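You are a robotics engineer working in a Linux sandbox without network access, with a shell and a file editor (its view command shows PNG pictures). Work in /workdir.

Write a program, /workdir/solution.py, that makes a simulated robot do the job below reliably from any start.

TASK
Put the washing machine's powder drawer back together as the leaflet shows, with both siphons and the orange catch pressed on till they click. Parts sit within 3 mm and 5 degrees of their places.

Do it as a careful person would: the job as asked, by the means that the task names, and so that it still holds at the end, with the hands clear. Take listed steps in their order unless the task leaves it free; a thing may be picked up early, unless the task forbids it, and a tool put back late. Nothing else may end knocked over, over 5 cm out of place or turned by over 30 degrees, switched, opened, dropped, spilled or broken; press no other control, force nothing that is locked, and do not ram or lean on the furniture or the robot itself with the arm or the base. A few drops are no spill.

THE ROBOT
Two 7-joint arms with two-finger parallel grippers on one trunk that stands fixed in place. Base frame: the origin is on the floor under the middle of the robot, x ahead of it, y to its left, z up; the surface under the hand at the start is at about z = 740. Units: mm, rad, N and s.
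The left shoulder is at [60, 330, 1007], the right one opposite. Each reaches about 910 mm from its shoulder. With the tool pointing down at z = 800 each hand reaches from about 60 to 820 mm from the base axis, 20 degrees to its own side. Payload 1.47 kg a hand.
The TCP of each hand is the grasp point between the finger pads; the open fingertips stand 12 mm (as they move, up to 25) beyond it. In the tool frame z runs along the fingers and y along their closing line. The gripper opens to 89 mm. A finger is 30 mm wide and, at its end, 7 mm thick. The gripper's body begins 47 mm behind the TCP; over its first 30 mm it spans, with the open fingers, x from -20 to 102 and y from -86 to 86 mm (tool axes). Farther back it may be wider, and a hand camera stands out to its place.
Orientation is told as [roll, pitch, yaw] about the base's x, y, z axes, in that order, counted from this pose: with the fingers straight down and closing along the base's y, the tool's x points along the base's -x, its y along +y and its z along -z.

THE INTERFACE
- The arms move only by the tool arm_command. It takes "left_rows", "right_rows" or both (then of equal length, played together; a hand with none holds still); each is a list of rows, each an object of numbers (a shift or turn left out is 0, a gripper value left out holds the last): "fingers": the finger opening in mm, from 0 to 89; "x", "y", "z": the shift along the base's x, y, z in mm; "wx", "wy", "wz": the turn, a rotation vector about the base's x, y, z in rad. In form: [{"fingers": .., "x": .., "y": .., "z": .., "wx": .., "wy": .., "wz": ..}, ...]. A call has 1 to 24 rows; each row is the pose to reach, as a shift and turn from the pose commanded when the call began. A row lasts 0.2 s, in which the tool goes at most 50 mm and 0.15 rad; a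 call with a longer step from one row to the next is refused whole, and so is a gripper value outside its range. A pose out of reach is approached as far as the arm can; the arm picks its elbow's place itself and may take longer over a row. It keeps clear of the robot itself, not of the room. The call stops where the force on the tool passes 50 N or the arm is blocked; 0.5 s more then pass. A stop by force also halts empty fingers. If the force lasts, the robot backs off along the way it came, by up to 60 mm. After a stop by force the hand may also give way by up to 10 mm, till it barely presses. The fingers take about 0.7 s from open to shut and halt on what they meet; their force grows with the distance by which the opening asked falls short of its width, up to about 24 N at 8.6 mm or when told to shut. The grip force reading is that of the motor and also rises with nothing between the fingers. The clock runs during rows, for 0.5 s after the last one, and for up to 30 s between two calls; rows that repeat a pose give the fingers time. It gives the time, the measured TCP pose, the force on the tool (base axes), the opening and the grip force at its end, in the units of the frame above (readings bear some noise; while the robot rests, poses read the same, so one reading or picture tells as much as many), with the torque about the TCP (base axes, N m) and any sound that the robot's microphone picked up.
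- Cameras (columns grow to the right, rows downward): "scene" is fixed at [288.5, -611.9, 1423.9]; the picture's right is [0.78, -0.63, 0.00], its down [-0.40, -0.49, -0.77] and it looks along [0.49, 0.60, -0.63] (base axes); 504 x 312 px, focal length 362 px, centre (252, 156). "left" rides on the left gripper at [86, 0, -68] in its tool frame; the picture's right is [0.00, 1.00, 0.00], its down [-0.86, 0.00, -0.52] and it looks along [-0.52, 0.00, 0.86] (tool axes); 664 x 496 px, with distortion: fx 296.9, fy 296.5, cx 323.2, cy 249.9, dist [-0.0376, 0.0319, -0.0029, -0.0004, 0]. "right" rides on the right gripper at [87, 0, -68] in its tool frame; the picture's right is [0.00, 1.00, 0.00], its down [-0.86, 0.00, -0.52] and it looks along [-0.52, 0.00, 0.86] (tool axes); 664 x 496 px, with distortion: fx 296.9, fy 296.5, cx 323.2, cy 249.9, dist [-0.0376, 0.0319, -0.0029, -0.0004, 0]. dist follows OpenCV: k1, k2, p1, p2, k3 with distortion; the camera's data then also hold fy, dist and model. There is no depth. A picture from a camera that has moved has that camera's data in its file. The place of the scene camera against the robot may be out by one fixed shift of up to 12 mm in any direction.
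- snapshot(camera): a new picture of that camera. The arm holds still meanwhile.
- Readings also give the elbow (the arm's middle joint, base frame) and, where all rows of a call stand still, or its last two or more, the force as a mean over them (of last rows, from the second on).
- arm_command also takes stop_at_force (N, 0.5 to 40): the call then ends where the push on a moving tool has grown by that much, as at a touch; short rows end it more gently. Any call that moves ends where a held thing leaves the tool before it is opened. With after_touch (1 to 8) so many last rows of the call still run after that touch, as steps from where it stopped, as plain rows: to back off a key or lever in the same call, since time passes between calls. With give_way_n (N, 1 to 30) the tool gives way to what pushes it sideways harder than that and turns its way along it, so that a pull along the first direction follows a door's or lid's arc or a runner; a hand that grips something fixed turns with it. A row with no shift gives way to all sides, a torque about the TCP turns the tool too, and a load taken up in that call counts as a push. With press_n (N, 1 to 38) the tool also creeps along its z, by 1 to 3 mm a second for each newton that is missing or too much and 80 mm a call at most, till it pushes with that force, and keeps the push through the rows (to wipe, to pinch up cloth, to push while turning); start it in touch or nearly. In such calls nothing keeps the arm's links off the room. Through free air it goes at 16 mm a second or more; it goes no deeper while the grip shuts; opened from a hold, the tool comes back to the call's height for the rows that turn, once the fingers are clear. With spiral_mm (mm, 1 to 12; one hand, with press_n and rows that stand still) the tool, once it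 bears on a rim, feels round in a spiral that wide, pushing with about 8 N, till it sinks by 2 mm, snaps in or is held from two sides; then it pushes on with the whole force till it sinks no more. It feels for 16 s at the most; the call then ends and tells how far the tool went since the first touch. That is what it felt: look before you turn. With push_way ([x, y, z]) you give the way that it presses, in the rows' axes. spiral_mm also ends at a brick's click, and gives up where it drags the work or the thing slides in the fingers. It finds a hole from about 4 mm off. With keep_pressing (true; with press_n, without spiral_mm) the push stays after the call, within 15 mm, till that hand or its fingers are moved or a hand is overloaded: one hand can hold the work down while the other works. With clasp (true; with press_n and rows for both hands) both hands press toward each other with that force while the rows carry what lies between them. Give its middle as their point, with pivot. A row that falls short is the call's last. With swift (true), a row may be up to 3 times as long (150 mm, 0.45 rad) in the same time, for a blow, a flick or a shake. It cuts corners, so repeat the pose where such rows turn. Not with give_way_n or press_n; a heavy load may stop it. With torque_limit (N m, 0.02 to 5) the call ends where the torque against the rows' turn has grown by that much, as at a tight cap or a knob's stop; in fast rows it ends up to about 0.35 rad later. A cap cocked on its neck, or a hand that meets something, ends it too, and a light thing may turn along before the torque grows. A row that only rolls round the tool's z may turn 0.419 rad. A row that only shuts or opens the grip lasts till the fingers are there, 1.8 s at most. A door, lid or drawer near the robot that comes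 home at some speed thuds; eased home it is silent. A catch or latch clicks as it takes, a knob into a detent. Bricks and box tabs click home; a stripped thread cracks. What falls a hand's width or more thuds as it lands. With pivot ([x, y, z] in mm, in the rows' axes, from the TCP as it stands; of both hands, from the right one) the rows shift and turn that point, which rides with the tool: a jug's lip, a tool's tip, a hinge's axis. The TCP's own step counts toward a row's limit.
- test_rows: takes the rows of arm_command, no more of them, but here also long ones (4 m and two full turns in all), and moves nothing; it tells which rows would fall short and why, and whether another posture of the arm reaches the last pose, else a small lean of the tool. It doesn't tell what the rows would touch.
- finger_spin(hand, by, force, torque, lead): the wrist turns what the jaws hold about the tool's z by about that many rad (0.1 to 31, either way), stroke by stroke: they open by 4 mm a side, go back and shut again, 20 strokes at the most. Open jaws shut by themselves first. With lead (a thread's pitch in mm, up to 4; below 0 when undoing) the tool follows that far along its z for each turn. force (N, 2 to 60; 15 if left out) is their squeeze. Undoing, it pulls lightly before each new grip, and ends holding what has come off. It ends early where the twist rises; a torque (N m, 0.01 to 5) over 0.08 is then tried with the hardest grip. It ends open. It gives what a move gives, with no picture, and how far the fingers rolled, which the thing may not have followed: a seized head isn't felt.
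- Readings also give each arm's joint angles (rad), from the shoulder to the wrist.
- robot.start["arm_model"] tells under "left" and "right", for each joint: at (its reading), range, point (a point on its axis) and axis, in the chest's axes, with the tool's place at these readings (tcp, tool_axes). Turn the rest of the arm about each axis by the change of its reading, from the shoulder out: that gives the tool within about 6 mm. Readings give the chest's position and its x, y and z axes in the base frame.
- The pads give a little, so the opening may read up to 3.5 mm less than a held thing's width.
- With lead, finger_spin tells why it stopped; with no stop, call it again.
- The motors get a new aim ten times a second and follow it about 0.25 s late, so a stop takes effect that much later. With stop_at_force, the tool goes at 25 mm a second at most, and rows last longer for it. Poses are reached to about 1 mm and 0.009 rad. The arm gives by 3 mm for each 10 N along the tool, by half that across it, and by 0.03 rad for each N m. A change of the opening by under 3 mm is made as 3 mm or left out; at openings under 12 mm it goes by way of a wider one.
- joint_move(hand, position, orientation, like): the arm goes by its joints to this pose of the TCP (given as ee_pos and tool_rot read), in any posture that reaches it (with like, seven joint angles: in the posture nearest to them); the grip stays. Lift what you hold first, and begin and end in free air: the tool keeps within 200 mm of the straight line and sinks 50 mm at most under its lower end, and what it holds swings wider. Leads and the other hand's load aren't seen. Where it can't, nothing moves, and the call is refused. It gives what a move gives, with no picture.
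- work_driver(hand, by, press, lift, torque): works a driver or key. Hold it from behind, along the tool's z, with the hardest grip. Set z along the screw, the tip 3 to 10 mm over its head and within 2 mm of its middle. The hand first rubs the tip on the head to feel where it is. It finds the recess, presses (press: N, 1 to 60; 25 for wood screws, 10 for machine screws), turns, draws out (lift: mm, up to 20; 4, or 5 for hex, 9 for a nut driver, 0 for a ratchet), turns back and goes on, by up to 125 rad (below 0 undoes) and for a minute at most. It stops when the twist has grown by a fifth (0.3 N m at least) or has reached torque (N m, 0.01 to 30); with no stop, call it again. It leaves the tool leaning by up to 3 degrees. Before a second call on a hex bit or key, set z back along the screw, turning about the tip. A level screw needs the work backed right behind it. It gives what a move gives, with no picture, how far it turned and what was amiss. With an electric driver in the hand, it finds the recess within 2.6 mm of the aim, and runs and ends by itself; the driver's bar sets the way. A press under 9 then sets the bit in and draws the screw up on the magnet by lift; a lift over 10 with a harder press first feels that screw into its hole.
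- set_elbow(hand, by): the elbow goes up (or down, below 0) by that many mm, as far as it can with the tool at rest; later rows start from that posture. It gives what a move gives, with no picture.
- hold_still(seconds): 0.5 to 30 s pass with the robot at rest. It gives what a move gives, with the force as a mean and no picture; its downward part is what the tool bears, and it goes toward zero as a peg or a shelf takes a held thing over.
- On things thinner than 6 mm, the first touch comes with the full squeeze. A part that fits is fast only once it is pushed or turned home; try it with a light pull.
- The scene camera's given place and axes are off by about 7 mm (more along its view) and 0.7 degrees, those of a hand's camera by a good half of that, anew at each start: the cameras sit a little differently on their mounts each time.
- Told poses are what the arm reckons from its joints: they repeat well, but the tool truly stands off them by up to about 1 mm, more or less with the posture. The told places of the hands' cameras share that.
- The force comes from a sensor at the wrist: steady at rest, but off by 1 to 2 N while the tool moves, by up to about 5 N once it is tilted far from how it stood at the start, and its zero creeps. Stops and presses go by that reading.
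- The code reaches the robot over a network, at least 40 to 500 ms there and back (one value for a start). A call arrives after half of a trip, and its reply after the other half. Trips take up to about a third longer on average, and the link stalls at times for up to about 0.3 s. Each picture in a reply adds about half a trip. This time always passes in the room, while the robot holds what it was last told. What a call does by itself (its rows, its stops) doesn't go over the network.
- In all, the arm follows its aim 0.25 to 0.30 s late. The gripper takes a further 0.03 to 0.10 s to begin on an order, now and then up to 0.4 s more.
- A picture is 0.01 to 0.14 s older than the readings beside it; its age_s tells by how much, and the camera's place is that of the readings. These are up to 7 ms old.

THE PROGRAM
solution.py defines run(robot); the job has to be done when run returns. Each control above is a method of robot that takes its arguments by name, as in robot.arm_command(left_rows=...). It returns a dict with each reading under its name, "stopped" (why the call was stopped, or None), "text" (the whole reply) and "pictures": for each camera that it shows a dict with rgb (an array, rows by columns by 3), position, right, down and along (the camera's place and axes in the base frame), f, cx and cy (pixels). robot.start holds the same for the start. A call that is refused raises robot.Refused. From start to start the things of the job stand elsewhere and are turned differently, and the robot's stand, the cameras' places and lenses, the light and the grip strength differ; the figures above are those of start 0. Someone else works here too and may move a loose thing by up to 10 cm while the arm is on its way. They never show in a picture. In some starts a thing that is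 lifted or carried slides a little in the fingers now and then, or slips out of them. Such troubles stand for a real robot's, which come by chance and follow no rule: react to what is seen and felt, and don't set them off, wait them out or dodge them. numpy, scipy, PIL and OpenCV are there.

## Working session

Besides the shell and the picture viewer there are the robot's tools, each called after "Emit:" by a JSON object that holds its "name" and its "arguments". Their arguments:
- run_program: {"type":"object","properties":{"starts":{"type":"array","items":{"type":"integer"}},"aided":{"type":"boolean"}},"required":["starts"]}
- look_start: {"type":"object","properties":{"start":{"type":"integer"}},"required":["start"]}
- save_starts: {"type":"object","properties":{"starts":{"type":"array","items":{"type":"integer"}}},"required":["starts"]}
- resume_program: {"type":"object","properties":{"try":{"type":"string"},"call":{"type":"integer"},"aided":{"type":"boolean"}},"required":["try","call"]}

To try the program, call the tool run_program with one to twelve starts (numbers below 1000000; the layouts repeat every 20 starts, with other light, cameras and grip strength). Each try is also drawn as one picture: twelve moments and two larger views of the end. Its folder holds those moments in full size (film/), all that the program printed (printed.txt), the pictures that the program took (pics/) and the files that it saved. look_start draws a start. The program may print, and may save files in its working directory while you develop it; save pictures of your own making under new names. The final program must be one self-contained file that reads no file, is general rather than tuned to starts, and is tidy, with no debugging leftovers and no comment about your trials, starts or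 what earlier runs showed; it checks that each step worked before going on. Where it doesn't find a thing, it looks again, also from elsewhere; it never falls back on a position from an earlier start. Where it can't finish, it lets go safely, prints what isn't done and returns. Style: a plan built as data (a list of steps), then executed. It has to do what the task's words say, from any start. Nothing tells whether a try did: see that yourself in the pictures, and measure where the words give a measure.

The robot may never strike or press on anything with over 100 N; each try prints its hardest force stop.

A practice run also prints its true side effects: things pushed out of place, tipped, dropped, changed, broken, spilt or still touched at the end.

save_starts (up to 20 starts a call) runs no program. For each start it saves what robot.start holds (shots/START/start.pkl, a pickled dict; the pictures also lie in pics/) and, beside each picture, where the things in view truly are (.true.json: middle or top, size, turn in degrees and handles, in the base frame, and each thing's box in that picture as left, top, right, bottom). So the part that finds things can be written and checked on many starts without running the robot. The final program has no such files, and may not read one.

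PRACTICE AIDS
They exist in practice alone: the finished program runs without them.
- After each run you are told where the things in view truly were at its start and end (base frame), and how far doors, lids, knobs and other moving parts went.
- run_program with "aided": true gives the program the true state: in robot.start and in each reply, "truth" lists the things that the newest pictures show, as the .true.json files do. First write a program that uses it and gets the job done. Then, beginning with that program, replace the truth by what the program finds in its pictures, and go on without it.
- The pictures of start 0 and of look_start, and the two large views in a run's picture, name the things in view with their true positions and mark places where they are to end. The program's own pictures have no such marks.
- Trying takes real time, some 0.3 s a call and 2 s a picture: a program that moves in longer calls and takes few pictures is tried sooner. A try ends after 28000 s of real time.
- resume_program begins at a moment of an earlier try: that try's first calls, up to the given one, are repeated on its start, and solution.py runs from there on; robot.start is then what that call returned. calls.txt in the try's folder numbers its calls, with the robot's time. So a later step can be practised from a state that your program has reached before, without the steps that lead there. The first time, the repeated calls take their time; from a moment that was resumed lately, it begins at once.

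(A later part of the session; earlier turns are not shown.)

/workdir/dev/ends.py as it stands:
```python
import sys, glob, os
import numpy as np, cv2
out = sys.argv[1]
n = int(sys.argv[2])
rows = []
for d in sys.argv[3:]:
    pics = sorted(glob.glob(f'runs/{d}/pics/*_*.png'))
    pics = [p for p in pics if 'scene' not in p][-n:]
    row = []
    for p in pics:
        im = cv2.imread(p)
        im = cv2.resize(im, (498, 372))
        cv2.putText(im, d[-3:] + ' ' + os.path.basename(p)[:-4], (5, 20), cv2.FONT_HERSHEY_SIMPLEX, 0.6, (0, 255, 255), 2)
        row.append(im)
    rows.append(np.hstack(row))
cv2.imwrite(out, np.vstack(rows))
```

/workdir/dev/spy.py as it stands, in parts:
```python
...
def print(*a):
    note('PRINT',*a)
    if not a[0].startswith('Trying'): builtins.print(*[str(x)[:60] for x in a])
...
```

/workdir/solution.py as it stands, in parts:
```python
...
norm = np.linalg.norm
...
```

View /tmp/e1.png

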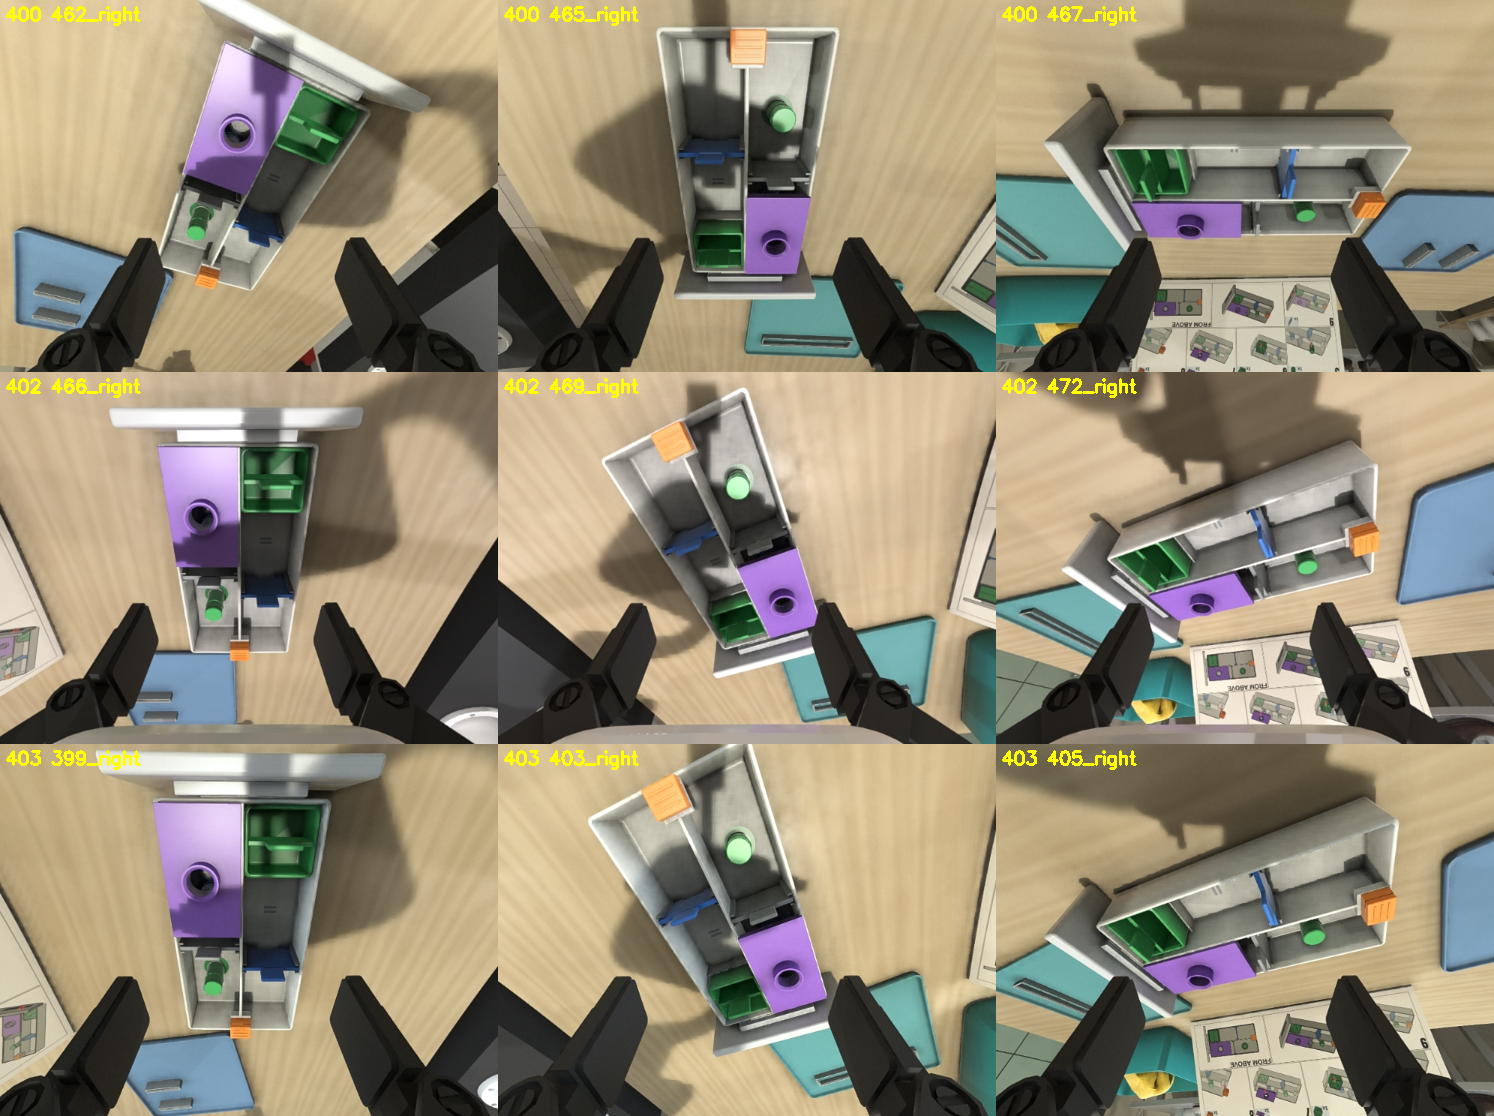

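View /tmp/e2.png

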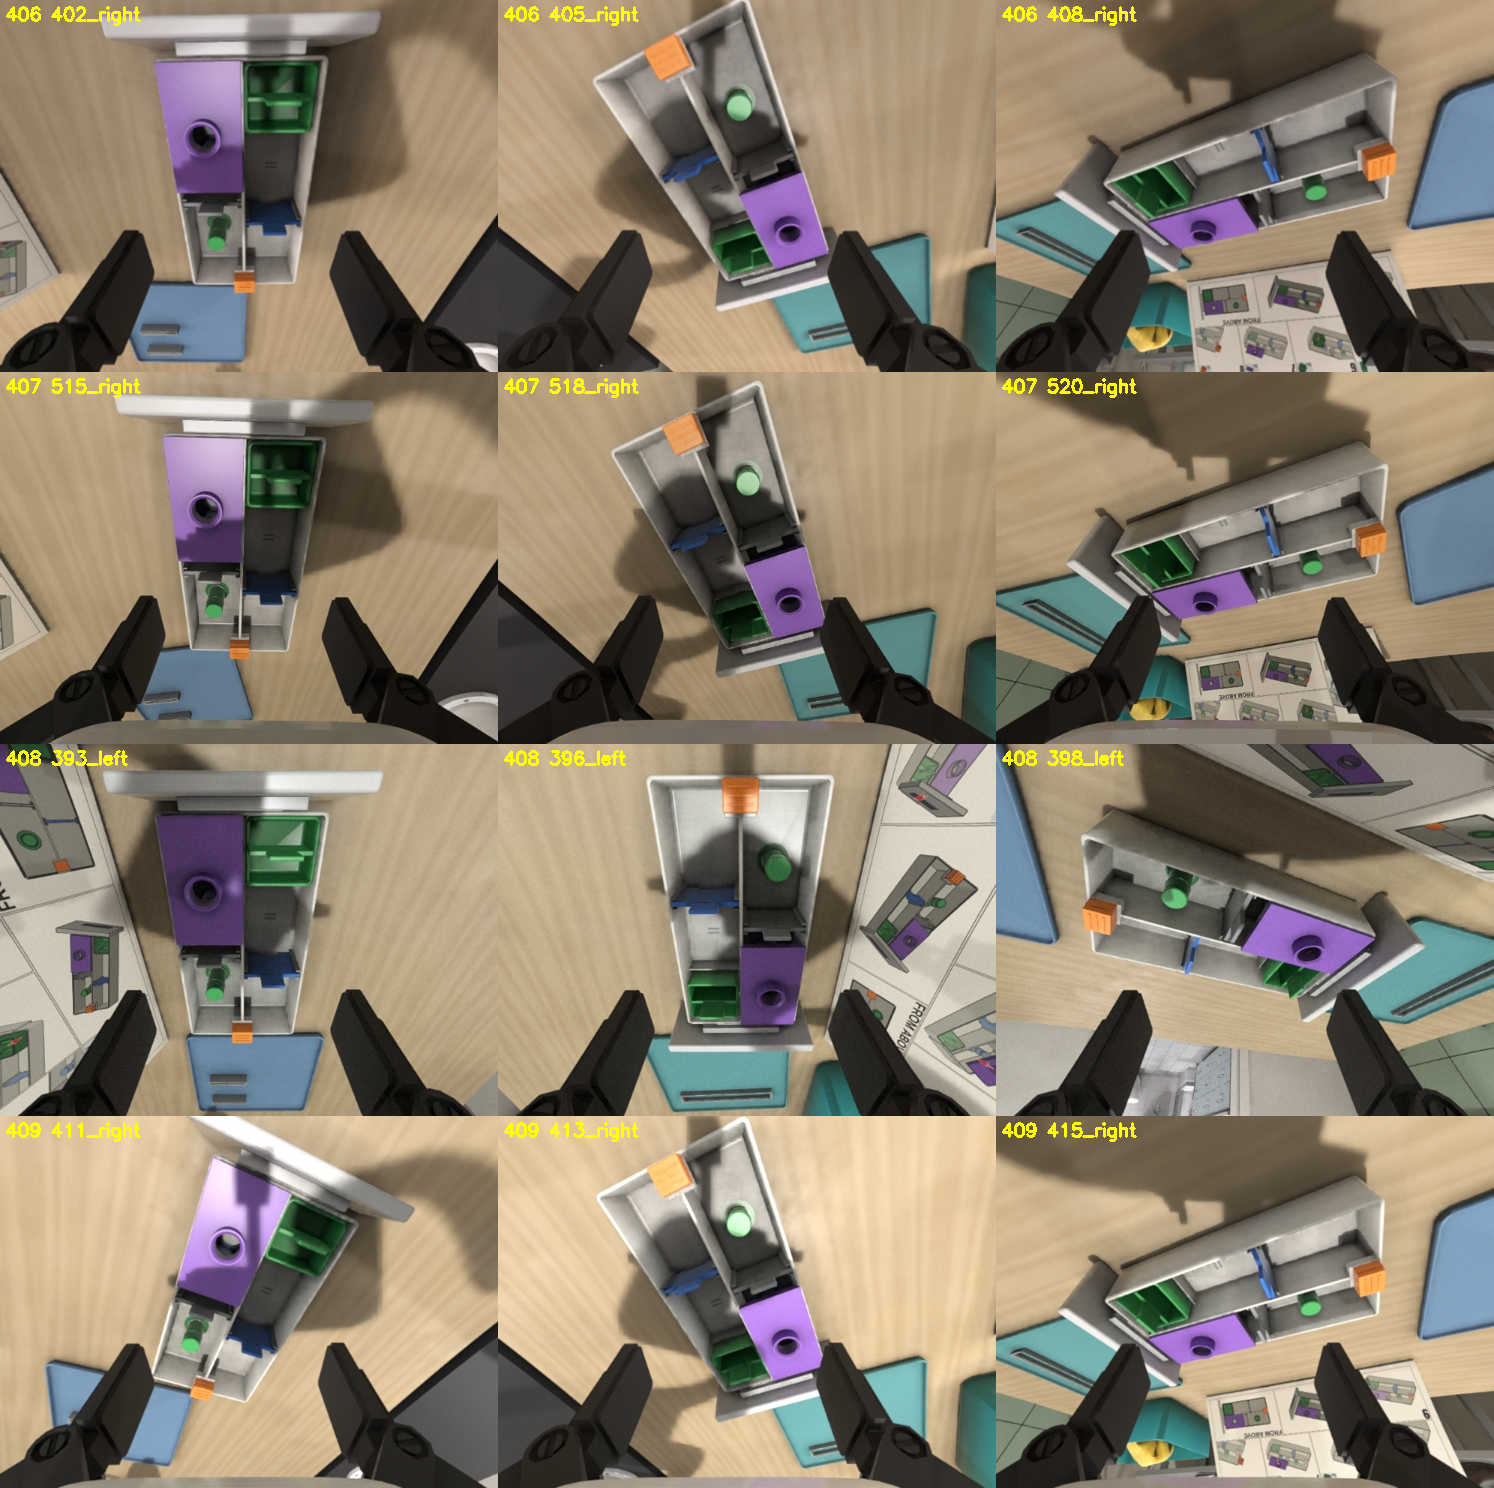

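Emit:
{"name": "run_program", "arguments": {"starts": [410,411,412,413,414,415,416,417,418,419]}}

```text
start 410: the program ran to its end; ended at 805 s after 358 calls; force stops 0; side effects: none; picture: runs/042_start410/film.png
truly, at the start (base frame, mm): powder drawer middle [648.0, -152.0, 769.0], turned 107.0 degrees; liquid gate middle [710.0, 231.0, 775.0], turned -94.0 degrees; lane divider middle [705.0, 161.0, 775.0], turned -94.0 degrees; dosing insert middle [594.0, -407.0, 776.0], turned -91.0 degrees; softener lid middle [698.0, -419.0, 756.0], turned -91.0 degrees; drawer front middle [646.0, -518.0, 780.0], turned -91.0 degrees; softener siphon middle [701.0, 91.0, 763.0], turned -94.0 degrees; bleach siphon middle [610.0, 228.0, 763.0], turned -94.0 degrees; release catch middle [580.0, 124.0, 751.0], turned 138.0 degrees
truly, at the end (base frame, mm): powder drawer middle [563.0, -127.0, 769.0], turned -91.0 degrees; liquid gate middle [532.0, -92.0, 775.0], turned -91.0 degrees; lane divider middle [594.0, -118.0, 775.0], turned -91.0 degrees; dosing insert middle [530.0, -215.0, 776.0], turned -91.0 degrees; softener lid middle [594.0, -190.0, 795.0], turned 89.0 degrees; drawer front middle [561.0, -258.0, 778.0], turned -91.0 degrees; softener siphon middle [594.0, -163.0, 767.0], turned -80.0 degrees; bleach siphon middle [596.0, -63.0, 767.0], turned -100.0 degrees; release catch middle [565.0, -11.0, 797.0], turned 90.0 degrees; teal parts tray middle [648.0, -453.0, 746.0], turned -91.0 degrees; blue parts tray middle [661.0, 164.0, 749.0], turned -94.0 degrees; yellow t-shirt middle [933.0, -555.0, 776.0], its own corners (two of the hem, then the upper outer ends) [[854.0, -560.0, 745.0], [926.0, -552.0, 745.0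], [983.0, -654.0, 745.0], [878.0, -479.0, 745.0]], the middle of its top edge [1018.0, -578.0, 749.0], 21% lying open; small washing tub middle [930.0, -565.0, 785.0], turned -90.0 degrees
The drawer is back together.

start 411: the program ran to its end; ended at 801 s after 357 calls; force stops 0; side effects: none; picture: runs/042_start411/film.png
truly, at the start (base frame, mm): powder drawer middle [688.0, -44.0, 769.0], turned -103.0 degrees; liquid gate middle [756.0, 354.0, 775.0], turned -91.0 degrees; lane divider middle [755.0, 284.0, 775.0], turned -91.0 degrees; dosing insert middle [642.0, -318.0, 776.0], turned -84.0 degrees; softener lid middle [748.0, -317.0, 756.0], turned -84.0 degrees; drawer front middle [708.0, -422.0, 780.0], turned -84.0 degrees; softener siphon middle [754.0, 214.0, 763.0], turned -91.0 degrees; bleach siphon middle [656.0, 346.0, 763.0], turned -91.0 degrees; release catch middle [654.0, 246.0, 751.0], turned -91.0 degrees
truly, at the end (base frame, mm): powder drawer middle [584.0, -16.0, 769.0], turned -90.0 degrees; liquid gate middle [552.0, 18.0, 775.0], turned -90.0 degrees; lane divider middle [615.0, -7.0, 775.0], turned -90.0 degrees; dosing insert middle [551.0, -105.0, 776.0], turned -90.0 degrees; softener lid middle [615.0, -79.0, 795.0], turned 90.0 degrees; drawer front middle [583.0, -147.0, 778.0], turned -90.0 degrees; softener siphon middle [615.0, -52.0, 767.0], turned -86.0 degrees; bleach siphon middle [616.0, 48.0, 767.0], turned -108.0 degrees; teal parts tray middle [701.0, -357.0, 746.0], turned -84.0 degrees; blue parts tray middle [710.0, 284.0, 749.0], turned -91.0 degrees
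The drawer is back together.

start 412: the program ran to its end; ended at 836 s after 357 calls; force stops 0; side effects: none; picture: runs/042_start412/film.png
truly, at the start (base frame, mm): powder drawer middle [517.0, 27.0, 769.0], turned 143.0 degrees; liquid gate middle [660.0, 390.0, 775.0], turned -90.0 degrees; lane divider middle [660.0, 320.0, 775.0], turned -90.0 degrees; dosing insert middle [540.0, -245.0, 776.0], turned -90.0 degrees; softener lid middle [645.0, -255.0, 756.0], turned -90.0 degrees; drawer front middle [595.0, -355.0, 780.0], turned -90.0 degrees; softener siphon middle [660.0, 250.0, 763.0], turned -90.0 degrees; bleach siphon middle [560.0, 380.0, 763.0], turned -90.0 degrees; release catch middle [523.0, 323.0, 751.0], turned 9.0 degrees; teal parts tray middle [595.0, -290.0, 746.0], turned -90.0 degrees; blue parts tray middle [615.0, 320.0, 749.0], turned -90.0 degrees; drawer leaflet middle [854.0, 25.0, 873.0], turned -88.0 degrees
truly, at the end (base frame, mm): powder drawer middle [508.0, 22.0, 769.0], turned -90.0 degrees; liquid gate middle [476.0, 56.0, 775.0], turned -90.0 degrees; lane divider middle [540.0, 30.0, 775.0], turned -90.0 degrees; dosing insert middle [477.0, -68.0, 776.0], turned -90.0 degrees; softener lid middle [540.0, -41.0, 795.0], turned -90.0 degrees; drawer front middle [508.0, -110.0, 778.0], turned -90.0 degrees; softener siphon middle [540.0, -14.0, 767.0], turned -98.0 degrees; bleach siphon middle [540.0, 86.0, 767.0], turned -110.0 degrees; release catch middle [509.0, 138.0, 797.0], turned -90.0 degrees; teal parts tray middle [595.0, -290.0, 746.0], turned -90.0 degrees; blue parts tray middle [615.0, 320.0, 749.0], turned -90.0 degrees; yellow t-shirt middle [883.0, -405.0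, 776.0], its own corners (two of the hem, then the upper outer ends) [[804.0, -410.0, 745.0], [876.0, -402.0, 745.0], [933.0, -504.0, 745.0], [828.0, -329.0, 745.0]], the middle of its top edge [967.0, -428.0, 749.0], 21% lying open; small washing tub middle [880.0, -415.0, 785.0], turned -90.0 degrees
The drawer is back together.

start 413: the program ran to its end; ended at 939 s after 420 calls; force stops 0; side effects: none; picture: runs/042_start413/film.png
truly, at the start (base frame, mm): powder drawer middle [618.0, -173.0, 769.0], turned -69.0 degrees; liquid gate middle [700.0, 277.0, 775.0], turned -81.0 degrees; lane divider middle [710.0, 207.0, 775.0], turned -81.0 degrees; dosing insert middle [594.0, -419.0, 776.0], turned -91.0 degrees; softener lid middle [699.0, -431.0, 756.0], turned -91.0 degrees; drawer front middle [647.0, -530.0, 780.0], turned -91.0 degrees; softener siphon middle [721.0, 138.0, 763.0], turned -81.0 degrees; bleach siphon middle [603.0, 252.0, 763.0], turned -81.0 degrees; release catch middle [578.0, 172.0, 751.0], turned -133.0 degrees; blue parts tray middle [666.0, 201.0, 749.0], turned -81.0 degrees
truly, at the end (base frame, mm): powder drawer middle [549.0, -118.0, 769.0], turned -90.0 degrees; liquid gate middle [518.0, -84.0, 775.0], turned -90.0 degrees; lane divider middle [581.0, -110.0, 775.0], turned -90.0 degrees; dosing insert middle [518.0, -207.0, 776.0], turned -90.0 degrees; softener lid middle [581.0, -182.0, 795.0], turned 90.0 degrees; drawer front middle [549.0, -250.0, 778.0], turned -90.0 degrees; softener siphon middle [581.0, -154.0, 767.0], turned -70.0 degrees; bleach siphon middle [581.0, -54.0, 767.0], turned -79.0 degrees; teal parts tray middle [649.0, -465.0, 746.0], turned -91.0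 degrees; blue parts tray middle [666.0, 201.0, 749.0], turned -81.0 degrees; yellow t-shirt middle [933.0, -555.0, 776.0], its own corners (two of the hem, then the upper outer ends) [[854.0, -560.0, 745.0], [926.0, -552.0, 745.0], [983.0, -654.0, 745.0], [878.0, -479.0, 745.0]], the middle of its top edge [1018.0, -578.0, 749.0], 21% lying open; small washing tub middle [930.0, -565.0, 785.0], turned -90.0 degrees
Trying to fit the liquid gate: the liquid gate slipped out of the left hand
Trying to fit the drawer front: the drawer front slipped out of the right hand
The drawer is back together.

start 414: the program ran to its end; ended at 1016 s after 437 calls; force stops 0; side effects: none; picture: runs/042_start414/film.png
truly, at the start (base frame, mm): powder drawer middle [628.0, 30.0, 769.0], turned -33.0 degrees; liquid gate middle [711.0, 395.0, 775.0], turned -95.0 degrees; lane divider middle [705.0, 325.0, 775.0], turned -95.0 degrees; dosing insert middle [596.0, -219.0, 776.0], turned -103.0 degrees; softener lid middle [696.0, -253.0, 756.0], turned -103.0 degrees; drawer front middle [624.0, -339.0, 780.0], turned -103.0 degrees; softener siphon middle [698.0, 255.0, 763.0], turned -95.0 degrees; bleach siphon middle [611.0, 394.0, 763.0], turned -95.0 degrees; release catch middle [611.0, 345.0, 751.0], turned 61.0 degrees
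truly, at the end (base frame, mm): powder drawer middle [537.0, 38.0, 769.0], turned -91.0 degrees; liquid gate middle [505.0, 73.0, 775.0], turned -90.0 degrees; lane divider middle [569.0, 47.0, 775.0], turned -91.0 degrees; dosing insert middle [505.0, -51.0, 776.0], turned -91.0 degrees; softener lid middle [568.0, -25.0, 795.0], turned -90.0 degrees; drawer front middle [536.0, -93.0, 778.0], turned -90.0 degrees; softener siphon middle [569.0, 2.0, 767.0], turned 111.0 degrees; teal parts tray middle [639.0, -276.0, 746.0], turned -103.0 degrees; blue parts tray middle [660.0, 329.0, 749.0], turned -95.0 degrees; yellow t-shirt middle [933.0, -406.0, 776.0], its own corners (two of the hem, then the upper outer ends) [[854.0, -410.0, 745.0], [926.0, -402.0, 745.0], [982.0, -504.0, 745.0], [878.0, -329.0, 745.0]], the middle of its top edge [1017.0, -429.0, 749.0], 21% lying open; small washing tub middle [930.0, -415.0, 785.0], turned -90.0 degrees
Trying to fit the lane divider: the lane divider slipped out of the left hand
Trying to fit the softener siphon: the softener siphon slipped out of the left hand
The drawer is back together.

start 415: the program ran to its end; ended at 807 s after 357 calls; force stops 0; side effects: none; picture: runs/042_start415/film.png
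truly, at the start (base frame, mm): powder drawer middle [568.0, -16.0, 769.0], turned 50.0 degrees; liquid gate middle [660.0, 340.0, 775.0], turned -90.0 degrees; lane divider middle [660.0, 270.0, 775.0], turned -90.0 degrees; dosing insert middle [564.0, -271.0, 776.0], turned -122.0 degrees; softener lid middle [647.0, -335.0, 756.0], turned -122.0 degrees; drawer front middle [551.0, -393.0, 780.0], turned -122.0 degrees; softener siphon middle [660.0, 200.0, 763.0], turned -90.0 degrees; bleach siphon middle [560.0, 330.0, 763.0], turned -90.0 degrees; release catch middle [538.0, 250.0, 751.0], turned 50.0 degrees; blue parts tray middle [615.0, 270.0, 749.0], turned -90.0 degrees; teal parts tray middle [586.0, -338.0, 746.0], turned -122.0 degrees
truly, at the end (base frame, mm): powder drawer middle [428.0, -32.0, 769.0], turned -90.0 degrees; liquid gate middle [397.0, 2.0, 775.0], turned -90.0 degrees; lane divider middle [459.0, -23.0, 775.0], turned -90.0 degrees; dosing insert middle [398.0, -121.0, 776.0], turned -90.0 degrees; softener lid middle [461.0, -95.0, 795.0], turned -89.0 degrees; drawer front middle [430.0, -164.0, 778.0], turned -90.0 degrees; softener siphon middle [460.0, -68.0, 767.0], turned -87.0 degrees; bleach siphon middle [460.0, 32.0, 767.0], turned -105.0 degrees; release catch middle [427.0, 84.0, 797.0], turned 91.0 degrees; teal parts tray middle [586.0, -338.0, 746.0], turned -122.0 degrees; blue parts tray middle [615.0, 270.0, 749.0], turned -90.0 degrees; yellow t-shirt middle [883.0, -455.0, 776.0], its own corners (two of the hem, then the upper outer ends) [[804.0, -460.0, 745.0], [876.0, -452.0, 745.0], [933.0, -554.0, 745.0], [828.0, -379.0, 745.0]], the middle of its top edge [967.0, -478.0, 749.0], 21% lying open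; small washing tub middle [880.0, -465.0, 785.0], turned -90.0 degrees
The drawer is back together.

start 416: the program ran to its end; ended at 852 s after 373 calls; force stops 0; side effects: none; picture: runs/042_start416/film.png
truly, at the start (base frame, mm): powder drawer middle [639.0, 15.0, 769.0], turned 97.0 degrees; liquid gate middle [715.0, 396.0, 775.0], turned -92.0 degrees; lane divider middle [712.0, 326.0, 775.0], turned -92.0 degrees; dosing insert middle [590.0, -245.0, 776.0], turned -90.0 degrees; softener lid middle [695.0, -255.0, 756.0], turned -90.0 degrees; drawer front middle [645.0, -355.0, 780.0], turned -90.0 degrees; softener siphon middle [709.0, 256.0, 763.0], turned -92.0 degrees; bleach siphon middle [615.0, 390.0, 763.0], turned -92.0 degrees; release catch middle [610.0, 290.0, 751.0], turned -92.0 degrees; blue parts tray middle [667.0, 327.0, 749.0], turned -92.0 degrees
truly, at the end (base frame, mm): powder drawer middle [563.0, 11.0, 769.0], turned -90.0 degrees; liquid gate middle [531.0, 45.0, 775.0], turned -90.0 degrees; lane divider middle [594.0, 20.0, 775.0], turned -90.0 degrees; dosing insert middle [532.0, -79.0, 776.0], turned -90.0 degrees; softener lid middle [595.0, -51.0, 795.0], turned -90.0 degrees; drawer front middle [563.0, -121.0, 778.0], turned -90.0 degrees; softener siphon middle [595.0, -25.0, 767.0], turned -97.0 degrees; bleach siphon middle [595.0, 75.0, 767.0], turned -111.0 degrees; release catch middle [563.0, 127.0, 797.0], turned -90.0 degrees; teal parts tray middle [645.0, -290.0, 746.0], turned -90.0 degrees; blue parts tray middle [667.0, 327.0, 749.0], turned -92.0 degrees; yellow t-shirt middle [933.0, -406.0, 776.0], its own corners (two of the hem, then the upper outer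 ends) [[854.0, -410.0, 745.0], [926.0, -402.0, 745.0], [982.0, -504.0, 745.0], [878.0, -329.0, 745.0]], the middle of its top edge [1017.0, -429.0, 749.0], 21% lying open; small washing tub middle [930.0, -415.0, 785.0], turned -90.0 degrees
The drawer is back together.

start 417: the program ran to its end; ended at 1042 s after 430 calls; force stops 0; side effects: none; picture: runs/042_start417/film.png
truly, at the start (base frame, mm): powder drawer middle [522.0, -27.0, 769.0], turned -39.0 degrees; liquid gate middle [666.0, 323.0, 775.0], turned -99.0 degrees; lane divider middle [655.0, 254.0, 775.0], turned -99.0 degrees; dosing insert middle [542.0, -328.0, 776.0], turned -93.0 degrees; softener lid middle [647.0, -342.0, 756.0], turned -93.0 degrees; drawer front middle [592.0, -440.0, 780.0], turned -93.0 degrees; softener siphon middle [644.0, 185.0, 763.0], turned -99.0 degrees; bleach siphon middle [566.0, 329.0, 763.0], turned -99.0 degrees; release catch middle [541.0, 290.0, 751.0], turned 19.0 degrees; teal parts tray middle [595.0, -375.0, 746.0], turned -93.0 degrees; blue parts tray middle [610.0, 261.0, 749.0], turned -99.0 degrees
truly, at the end (base frame, mm): powder drawer middle [503.0, -59.0, 769.0], turned -90.0 degrees; liquid gate middle [471.0, -24.0, 775.0], turned -90.0 degrees; lane divider middle [535.0, -50.0, 775.0], turned -90.0 degrees; dosing insert middle [471.0, -148.0, 776.0], turned -90.0 degrees; softener lid middle [534.0, -122.0, 795.0], turned -90.0 degrees; drawer front middle [502.0, -190.0, 778.0], turned -90.0 degrees; softener siphon middle [535.0, -95.0, 767.0], turned -99.0 degrees; teal parts tray middle [595.0, -375.0, 746.0], turned -93.0 degrees; blue parts tray middle [609.0, 259.0, 749.0], turned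 -99.0 degrees; yellow t-shirt middle [883.0, -455.0, 776.0], its own corners (two of the hem, then the upper outer ends) [[804.0, -460.0, 745.0], [876.0, -452.0, 745.0], [933.0, -554.0, 745.0], [828.0, -379.0, 745.0]], the middle of its top edge [967.0, -478.0, 749.0], 21% lying open; small washing tub middle [880.0, -465.0, 785.0], turned -90.0 degrees
Trying to fit the liquid gate: the liquid gate slipped out of the left hand
Trying to fit the liquid gate: the liquid gate slipped out of the left hand
Trying to fit the dosing insert: the dosing insert slipped out of the right hand
The drawer is back together.

start 418: the program ran to its end; ended at 934 s after 357 calls; force stops 0; side effects: none; picture: runs/042_start418/film.png
truly, at the start (base frame, mm): powder drawer middle [521.0, 48.0, 769.0], turned 92.0 degrees; liquid gate middle [660.0, 390.0, 775.0], turned -90.0 degrees; lane divider middle [660.0, 320.0, 775.0], turned -90.0 degrees; dosing insert middle [540.0, -245.0, 776.0], turned -90.0 degrees; softener lid middle [645.0, -255.0, 756.0], turned -90.0 degrees; drawer front middle [595.0, -355.0, 780.0], turned -90.0 degrees; softener siphon middle [660.0, 250.0, 763.0], turned -90.0 degrees; bleach siphon middle [560.0, 380.0, 763.0], turned -90.0 degrees; release catch middle [530.0, 298.0, 751.0], turned 103.0 degrees; teal parts tray middle [595.0, -290.0, 746.0], turned -90.0 degrees; drawer leaflet middle [889.0, -22.0, 873.0], turned -95.0 degrees; blue parts tray middle [615.0, 320.0, 749.0], turned -90.0 degrees
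truly, at the end (base frame, mm): powder drawer middle [509.0, 10.0, 769.0], turned -89.0 degrees; liquid gate middle [478.0, 43.0, 775.0], turned -89.0 degrees; lane divider middle [540.0, 19.0, 775.0], turned -89.0 degrees; dosing insert middle [479.0, -81.0, 776.0], turned -89.0 degrees; softener lid middle [542.0, -53.0, 795.0], turned -89.0 degrees; drawer front middle [510.0, -122.0, 778.0], turned -89.0 degrees; softener siphon middle [541.0, -26.0, 767.0], turned -102.0 degrees; bleach siphon middle [540.0, 74.0, 767.0], turned -108.0 degrees; release catch middle [508.0, 126.0, 797.0], turned 91.0 degrees; teal parts tray middle [595.0, -290.0, 746.0], turned -90.0 degrees; blue parts tray middle [616.0, 320.0, 749.0], turned -89.0 degrees; yellow t-shirt middle [883.0, -405.0, 776.0], its own corners (two of the hem, then the upper outer ends) [[804.0, -410.0, 745.0], [876.0, -402.0, 745.0], [933.0, -504.0, 745.0], [828.0, -329.0, 745.0]], the middle of its top edge [967.0, -428.0, 749.0], 21% lying open; small washing tub middle [880.0, -415.0, 785.0], turned -90.0 degrees
The drawer is back together.

start 419: the program ran to its end; ended at 881 s after 387 calls; force stops 0; side effects: none; picture: runs/042_start419/film.png
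truly, at the start (base frame, mm): powder drawer middle [525.0, -79.0, 769.0], turned 154.0 degrees; liquid gate middle [659.0, 336.0, 775.0], turned -94.0 degrees; lane divider middle [654.0, 266.0, 775.0], turned -94.0 degrees; dosing insert middle [543.0, -315.0, 776.0], turned -88.0 degrees; softener lid middle [648.0, -322.0, 756.0], turned -88.0 degrees; drawer front middle [601.0, -424.0, 780.0], turned -88.0 degrees; softener siphon middle [649.0, 197.0, 763.0], turned -94.0 degrees; bleach siphon middle [559.0, 334.0, 763.0], turned -94.0 degrees; release catch middle [528.0, 292.0, 751.0], turned -161.0 degrees; blue parts tray middle [609.0, 270.0, 749.0], turned -94.0 degrees
truly, at the end (base frame, mm): powder drawer middle [500.0, -44.0, 769.0], turned -91.0 degrees; liquid gate middle [470.0, -9.0, 775.0], turned -91.0 degrees; lane divider middle [532.0, -35.0, 775.0], turned -91.0 degrees; dosing insert middle [468.0, -133.0, 776.0], turned -91.0 degrees; softener lid middle [532.0, -107.0, 795.0], turned 89.0 degrees; drawer front middle [499.0, -176.0, 778.0], turned -91.0 degrees; softener siphon middle [532.0, -80.0, 767.0], turned -103.0 degrees; bleach siphon middle [533.0, 20.0, 767.0], turned -116.0 degrees; release catch middle [502.0, 72.0, 797.0], turned 88.0 degrees; teal parts tray middle [599.0, -359.0, 746.0], turned -88.0 degrees; blue parts tray middle [609.0, 270.0, 749.0], turned -94.0 degrees; yellow t-shirt middle [883.0, -455.0, 776.0], its own corners (two of the hem, then the upper outer ends) [[804.0, -460.0, 745.0], [876.0, -452.0, 745.0], [933.0, -554.0, 745.0], [828.0, -379.0, 745.0]], the middle of its top edge [967.0, -478.0, 749.0], 21% lying open; small washing tub middle [880.0, -465.0, 785.0], turned -90.0 degrees
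Trying to fit the release catch: the release catch slipped out of the left hand
The drawer is back together.
```

```bash
cd /workdir && python3 dev/ends.py /tmp/e3.png 3 042_start411 042_start413 042_start414 042_start417; cat > /tmp/off.py <<'EOF'
import numpy as np
E = {
400:dict(D=(567,11,-90),gate=(535,45,775,-90),div=(598,20,775,-90),ins=(536,-78,776,-90),lid=(599,-52,795,-90),front=(567,-120,778,-90),soft=(599,-25,767)),
401:dict(D=(502,-61,-91),gate=(471,-26,775,-91),div=(533,-52,775,-91),ins=(469,-150,776,-91),lid=(533,-124,795,89),front=(500,-192,778,-91),soft=(533,-97,767),bl=(535,3,767),catch=(504,55,797,89)),
402:dict(D=(545,-83,-90),gate=(514,-49,775,-90),div=(576,-74,775,-90),ins=(513,-172,776,-91),lid=(576,-146,795,-91),front=(544,-214,778,-90),soft=(576,-119,767),catch=(546,33,797,90)),
403:dict(D=(566,-2,-90),gate=(534,32,775,-90),div=(597,7,775,-90),ins=(534,-91,776,-90),lid=(598,-64,795,90),front=(566,-133,778,-90),soft=(597,-38,767)),
404:dict(D=(518,-29,-90),gate=(485,5,775,-90),div=(549,-20,775,-90),ins=(487,-119,776,-90),lid=(550,-91,795,-90),front=(519,-160,778,-90),soft=(550,-65,767),bl=(549,35,767),catch=(517,87,797,-91)),
405:dict(D=(512,66,-89),gate=(480,99,775,-89),div=(544,76,775,-89),ins=(482,-24,776,-89),lid=(545,4,795,-89),front=(515,-65,778,-89),soft=(545,31,767),bl=(543,131,767),catch=(510,182,797,-89)),
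406:dict(D=(511,-83,-89),gate=(479,-50,775,-89),div=(542,-74,775,-89),ins=(481,-174,776,-90),lid=(544,-146,795,91),front=(513,-215,778,-89),soft=(543,-119,767)),
407:dict(D=(505,-27,-91),gate=(474,8,775,-91),div=(537,-19,775,-91),ins=(472,-116,776,-91),lid=(536,-91,795,-91),front=(504,-158,778,-91),bl=(538,37,767),catch=(507,89,797,90)),
408:dict(D=(614,-12,90),gate=(645,-46,775,90),div=(582,-21,775,90),ins=(646,78,776,90),lid=(583,51,795,90),front=(614,120,778,90),bl=(583,-76,767),catch=(614,-128,797,-90)),
409:dict(D=(514,17,-90),gate=(482,51,775,-90),div=(546,26,775,-90),ins=(482,-72,776,-89),lid=(546,-46,795,-90),front=(514,-115,778,-90),soft=(545,-19,767)),
410:dict(D=(563,-127,-91),gate=(532,-92,775,-91),div=(594,-118,775,-91),ins=(530,-215,776,-91),lid=(594,-190,795,89),front=(561,-258,778,-91),soft=(594,-163,767),bl=(596,-63,767),catch=(565,-11,797,90)),
411:dict(D=(584,-16,-90),gate=(552,18,775,-90),div=(615,-7,775,-90),ins=(551,-105,776,-90),lid=(615,-79,795,90),front=(583,-147,778,-90),soft=(615,-52,767),bl=(616,48,767)),
412:dict(D=(508,22,-90),gate=(476,56,775,-90),div=(540,30,775,-90),ins=(477,-68,776,-90),lid=(540,-41,795,-90),front=(508,-110,778,-90),soft=(540,-14,767),bl=(540,86,767),catch=(509,138,797,-90)),
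413:dict(D=(549,-118,-90),gate=(518,-84,775,-90),div=(581,-110,775,-90),ins=(518,-207,776,-90),lid=(581,-182,795,90),front=(549,-250,778,-90),soft=(581,-154,767),bl=(581,-54,767)),
414:dict(D=(537,38,-91),gate=(505,73,775,-90),div=(569,47,775,-91),ins=(505,-51,776,-91),lid=(568,-25,795,-90),front=(536,-93,778,-90),soft=(569,2,767)),
415:dict(D=(428,-32,-90),gate=(397,2,775,-90),div=(459,-23,775,-90),ins=(398,-121,776,-90),lid=(461,-95,795,-89),front=(430,-164,778,-90),soft=(460,-68,767),bl=(460,32,767),catch=(427,84,797,91)),
416:dict(D=(563,11,-90),gate=(531,45,775,-90),div=(594,20,775,-90),ins=(532,-79,776,-90),lid=(595,-51,795,-90),front=(563,-121,778,-90),soft=(595,-25,767),bl=(595,75,767),catch=(563,127,797,-90)),
417:dict(D=(503,-59,-90),gate=(471,-24,775,-90),div=(535,-50,775,-90),ins=(471,-148,776,-90),lid=(534,-122,795,-90),front=(502,-190,778,-90),soft=(535,-95,767)),
418:dict(D=(509,10,-89),gate=(478,43,775,-89),div=(540,19,775,-89),ins=(479,-81,776,-89),lid=(542,-53,795,-89),front=(510,-122,778,-89),soft=(541,-26,767),bl=(540,74,767),catch=(508,126,797,91)),
419:dict(D=(500,-44,-91),gate=(470,-9,775,-91),div=(532,-35,775,-91),ins=(468,-133,776,-91),lid=(532,-107,795,89),front=(499,-176,778,-91),soft=(532,-80,767),bl=(533,20,767),catch=(502,72,797,88)),
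}
N = dict(gate=(-32,34,775),div=(31,9,775),ins=(-32,-90,776),lid=(32,-62,795),front=(0,-132,778),soft=(32,-36,767),bl=(32,64,767),catch=(0,116,797))
for s,e in E.items():
    a=np.radians(e['D'][2]+90); R=np.array([[np.cos(a),np.sin(a)],[-np.sin(a),np.cos(a)]])
    dm=am=0
    for k,n in N.items():
        if k in e:
            q=R@(np.array(e[k][:2])-e['D'][:2])
            dm=max(dm,np.linalg.norm([*(q-n[:2]),e[k][2]-n[2]]))
            if len(e[k])>3: am=max(am,abs((e[k][3]-e['D'][2]+90)%180-90))
    print(s,f'worst {dm:.1f} mm {am} deg; not listed:',[k for k in N if k not in e])
EOF
python3 /tmp/off.py; cat runs/04[12]_start*/printed.txt | sort | uniq -c; grep -l slipped runs/04[12]_start*/printed.txt | wc -l; cmp solution.py runs/042_start419/solution.py && echo "solution.py is the tested one"
```

```text
400 worst 1.4 mm 0 deg; not listed: ['bl', 'catch']
401 worst 1.0 mm 0 deg; not listed: []
402 worst 1.4 mm 1 deg; not listed: ['bl']
403 worst 1.0 mm 0 deg; not listed: ['bl', 'catch']
404 worst 1.4 mm 1 deg; not listed: []
405 worst 1.2 mm 0 deg; not listed: []
406 worst 1.6 mm 1 deg; not listed: ['bl', 'catch']
407 worst 1.6 mm 1 deg; not listed: ['soft']
408 worst 1.4 mm 0 deg; not listed: ['soft']
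409 worst 1.0 mm 1 deg; not listed: ['bl', 'catch']
410 worst 1.5 mm 1 deg; not listed: []
411 worst 1.4 mm 0 deg; not listed: ['catch']
412 worst 1.4 mm 0 deg; not listed: []
413 worst 2.0 mm 0 deg; not listed: ['catch']
414 worst 1.6 mm 1 deg; not listed: ['bl', 'catch']
415 worst 2.2 mm 1 deg; not listed: []
416 worst 1.0 mm 0 deg; not listed: []
417 worst 1.4 mm 0 deg; not listed: ['bl', 'catch']
418 worst 1.6 mm 0 deg; not listed: []
419 worst 1.6 mm 1 deg; not listed: []
     20 The drawer is back together.
      1 Trying to fit the bleach siphon: the bleach siphon has moved
      1 Trying to fit the bleach siphon: the bleach siphon slipped out of the left hand
      2 Trying to fit the dosing insert: the dosing insert slipped out of the right hand
      2 Trying to fit the drawer front: the drawer front slipped out of the right hand
      4 Trying to fit the lane divider: the lane divider slipped out of the left hand
      3 Trying to fit the liquid gate: the liquid gate slipped out of the left hand
      2 Trying to fit the release catch: the release catch slipped out of the left hand
      1 Trying to fit the softener lid: the softener lid slipped out of the right hand
      3 Trying to fit the softener siphon: the softener siphon slipped out of the left hand
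      1 Trying to fit the softener siphon: the softener siphon slipped out of the right hand
10
solution.py is the tested one
```

View /tmp/e3.png

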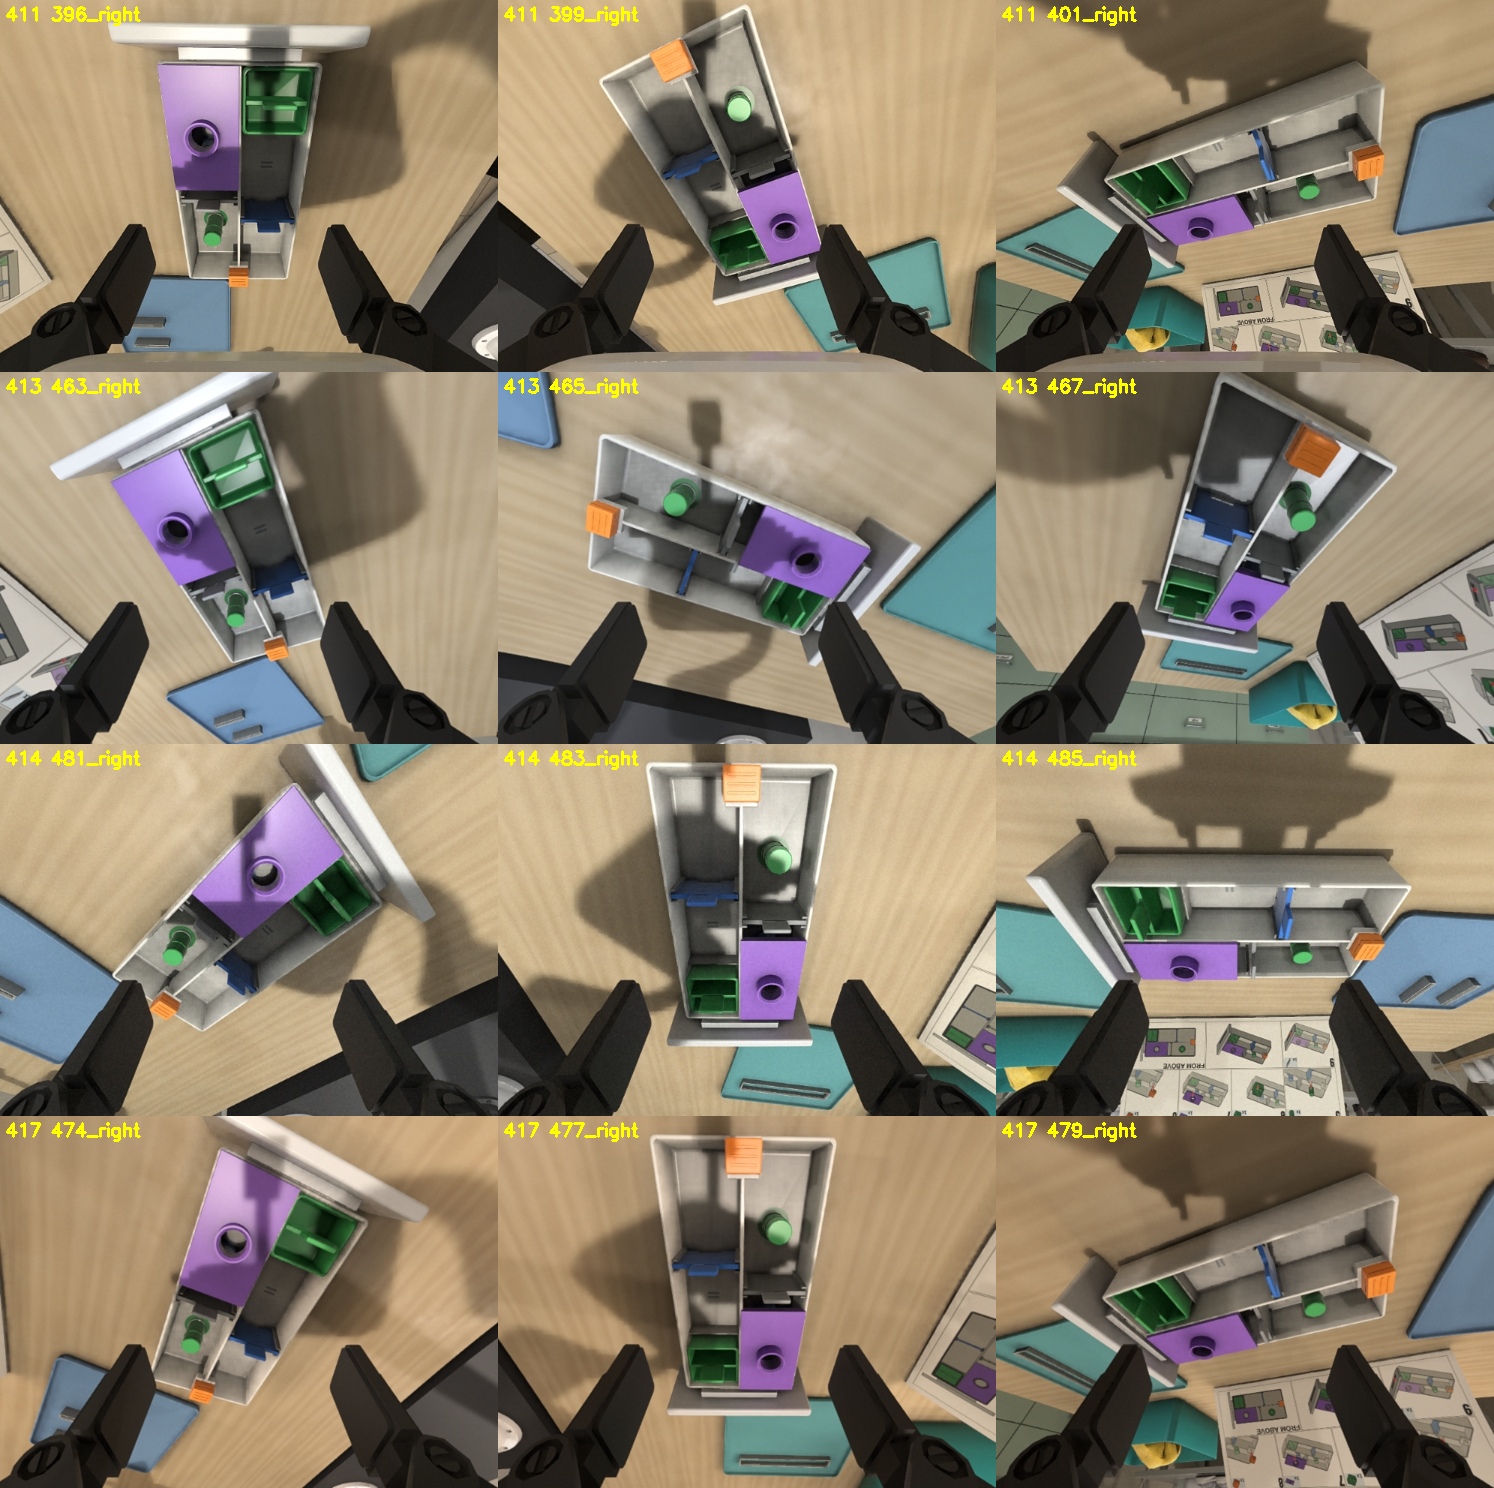

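```bash
cd /workdir && grep -n -i -E "click" solution.py | cut -c1-190; echo; sed -n 1,25p solution.py; echo ...; sed -n '/^def press_home/,/^def /p' solution.py | head -60; tail -75 solution.py; grep -n "print(" solution.py
```

```text
683:    if thing.clicks:
845:        self.snaps += any(word in str(self.reading.get("heard")) for word in ("snap", "click"))
927:    clicks: bool = False     # it has a socket underneath, by which it snaps onto a post
1017:    clicked: bool = False
1084:    siphon = dict(symmetry=24, tray=blue_tray, lies_on=(1,), entry=40, clicks=True, pinches=(
1097:             clicks=True, pinches=[(axis, -10.05, 10.05, -12, 12, 0, 13.5) for axis in range(3)]),
1679:            elif not part.clicks or part.clicked or (part.presses >= 3 and self.misfit(part)[0][2] < 0.9):
1688:        """Whether it sits in its place or, where it has yet to click, just over it."""
1690:        if part.clicks:
1691:            return norm(off) < (8 if part.clicked else 5) and turn < 0.2
1707:                part.clicked, part.presses = False, 0
1851:                part.clicked = hand.snaps > snaps
1895:        """Presses a part home with the shut fingertips, and listens for its click."""
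1901:        part.clicked, part.presses = hand.snaps > snaps, part.presses + 1

"""Puts a washing machine's powder drawer back together.

Every thing is a model of boxes and edges. Its pose comes from laying those edges on the pictures of
the hand cameras, and its boxes tell where fingers fit. The plan at the end of the file lists the steps.
"""
from dataclasses import dataclass, field
from functools import cache, cached_property, partial
from itertools import product

import cv2
import numpy as np
from scipy.spatial import cKDTree
from scipy.spatial.transform import Rotation

# ---------------------------------------------------------------- rigid poses (4 x 4, mm), single or stacked

TABLE_Z = 740.0
TRAY_Z = TABLE_Z + 4
inv = np.linalg.inv
norm = np.linalg.norm


def pose(at=(0, 0, 0), turn=(0, 0, 0)):
    at, turn = np.broadcast_arrays(np.asarray(at, float), np.asarray(turn, float))
    T = np.tile(np.eye(4), (*at.shape[:-1], 1, 1))
...
        part.clicked, part.presses = hand.snaps > snaps, part.presses + 1
        hand.go(shift(z=38) @ hand.T, step=8)

    # ---- the end

    def inspect(self):
        """Looks the whole drawer over, and sees to any part that is not where it was put."""
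        views = self.look_closely(self.call(self.drawer.centre), self.drawer, 3)
        self.register(views)
        self.update(views)
        doubtful = [part for part in self.parts if not part.fitted]
        for part in (part for part in self.parts if part.fitted):
            self.count_in(part, False)
            sighting = refit(part, part.T, views, NEARBY, self.known(part))
            part.T = sighting.T
            if sighting.count < 100 or (sighting.score > 0.35 and self.in_place(part)):
                self.count_in(part)
            else:
                doubtful.append(part)
        for part in sorted(doubtful, key=self.parts.index):
            self.install(part)

    def withdraw(self):
        for hand in self.hands:
            if hand.load:
                self.put_aside(hand)
        for hand in self.hands:
            self.park(hand)


# ---------------------------------------------------------------- the plan


@dataclass
class Step:
    name: str
    action: callable
    attempts: int = 4


def make_plan(job):
    return [
        Step("find the drawer and the trays", job.catch_up),
        Step("bring the drawer within reach", job.stage, 6),
        *(Step(f"calibrate the {hand.name} camera", partial(job.calibrate, hand)) for hand in job.hands),
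        *(Step(f"find the parts on the {tray.name}", partial(job.take_stock, tray)) for tray in job.trays),
        *(Step(f"fit the {part.name}", partial(job.install, part), 14) for part in job.parts),
        Step("check the whole drawer", job.inspect, 8),
        Step("take the hands clear", job.withdraw),
    ]


def carry_out(job, step):
    for attempt in range(step.attempts):
        try:
            if attempt:
                job.catch_up()
            step.action()
            return True
        except (Trouble, job.robot.Refused, ValueError) as trouble:
            print(f"Trying to {step.name}: {trouble}")
            if isinstance(trouble, Hopeless):
                break
    return False


def run(robot):
    job = Job(robot)
    plan = make_plan(job)
    for number, step in enumerate(plan):
        if not carry_out(job, step):
            carry_out(job, plan[-1])
            print("Not done:", "; ".join(step.name for step in plan[number:]))
            return
    print("The drawer is back together.")
1961:            print(f"Trying to {step.name}: {trouble}")
1973:            print("Not done:", "; ".join(step.name for step in plan[number:]))
1975:    print("The drawer is back together.")
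```

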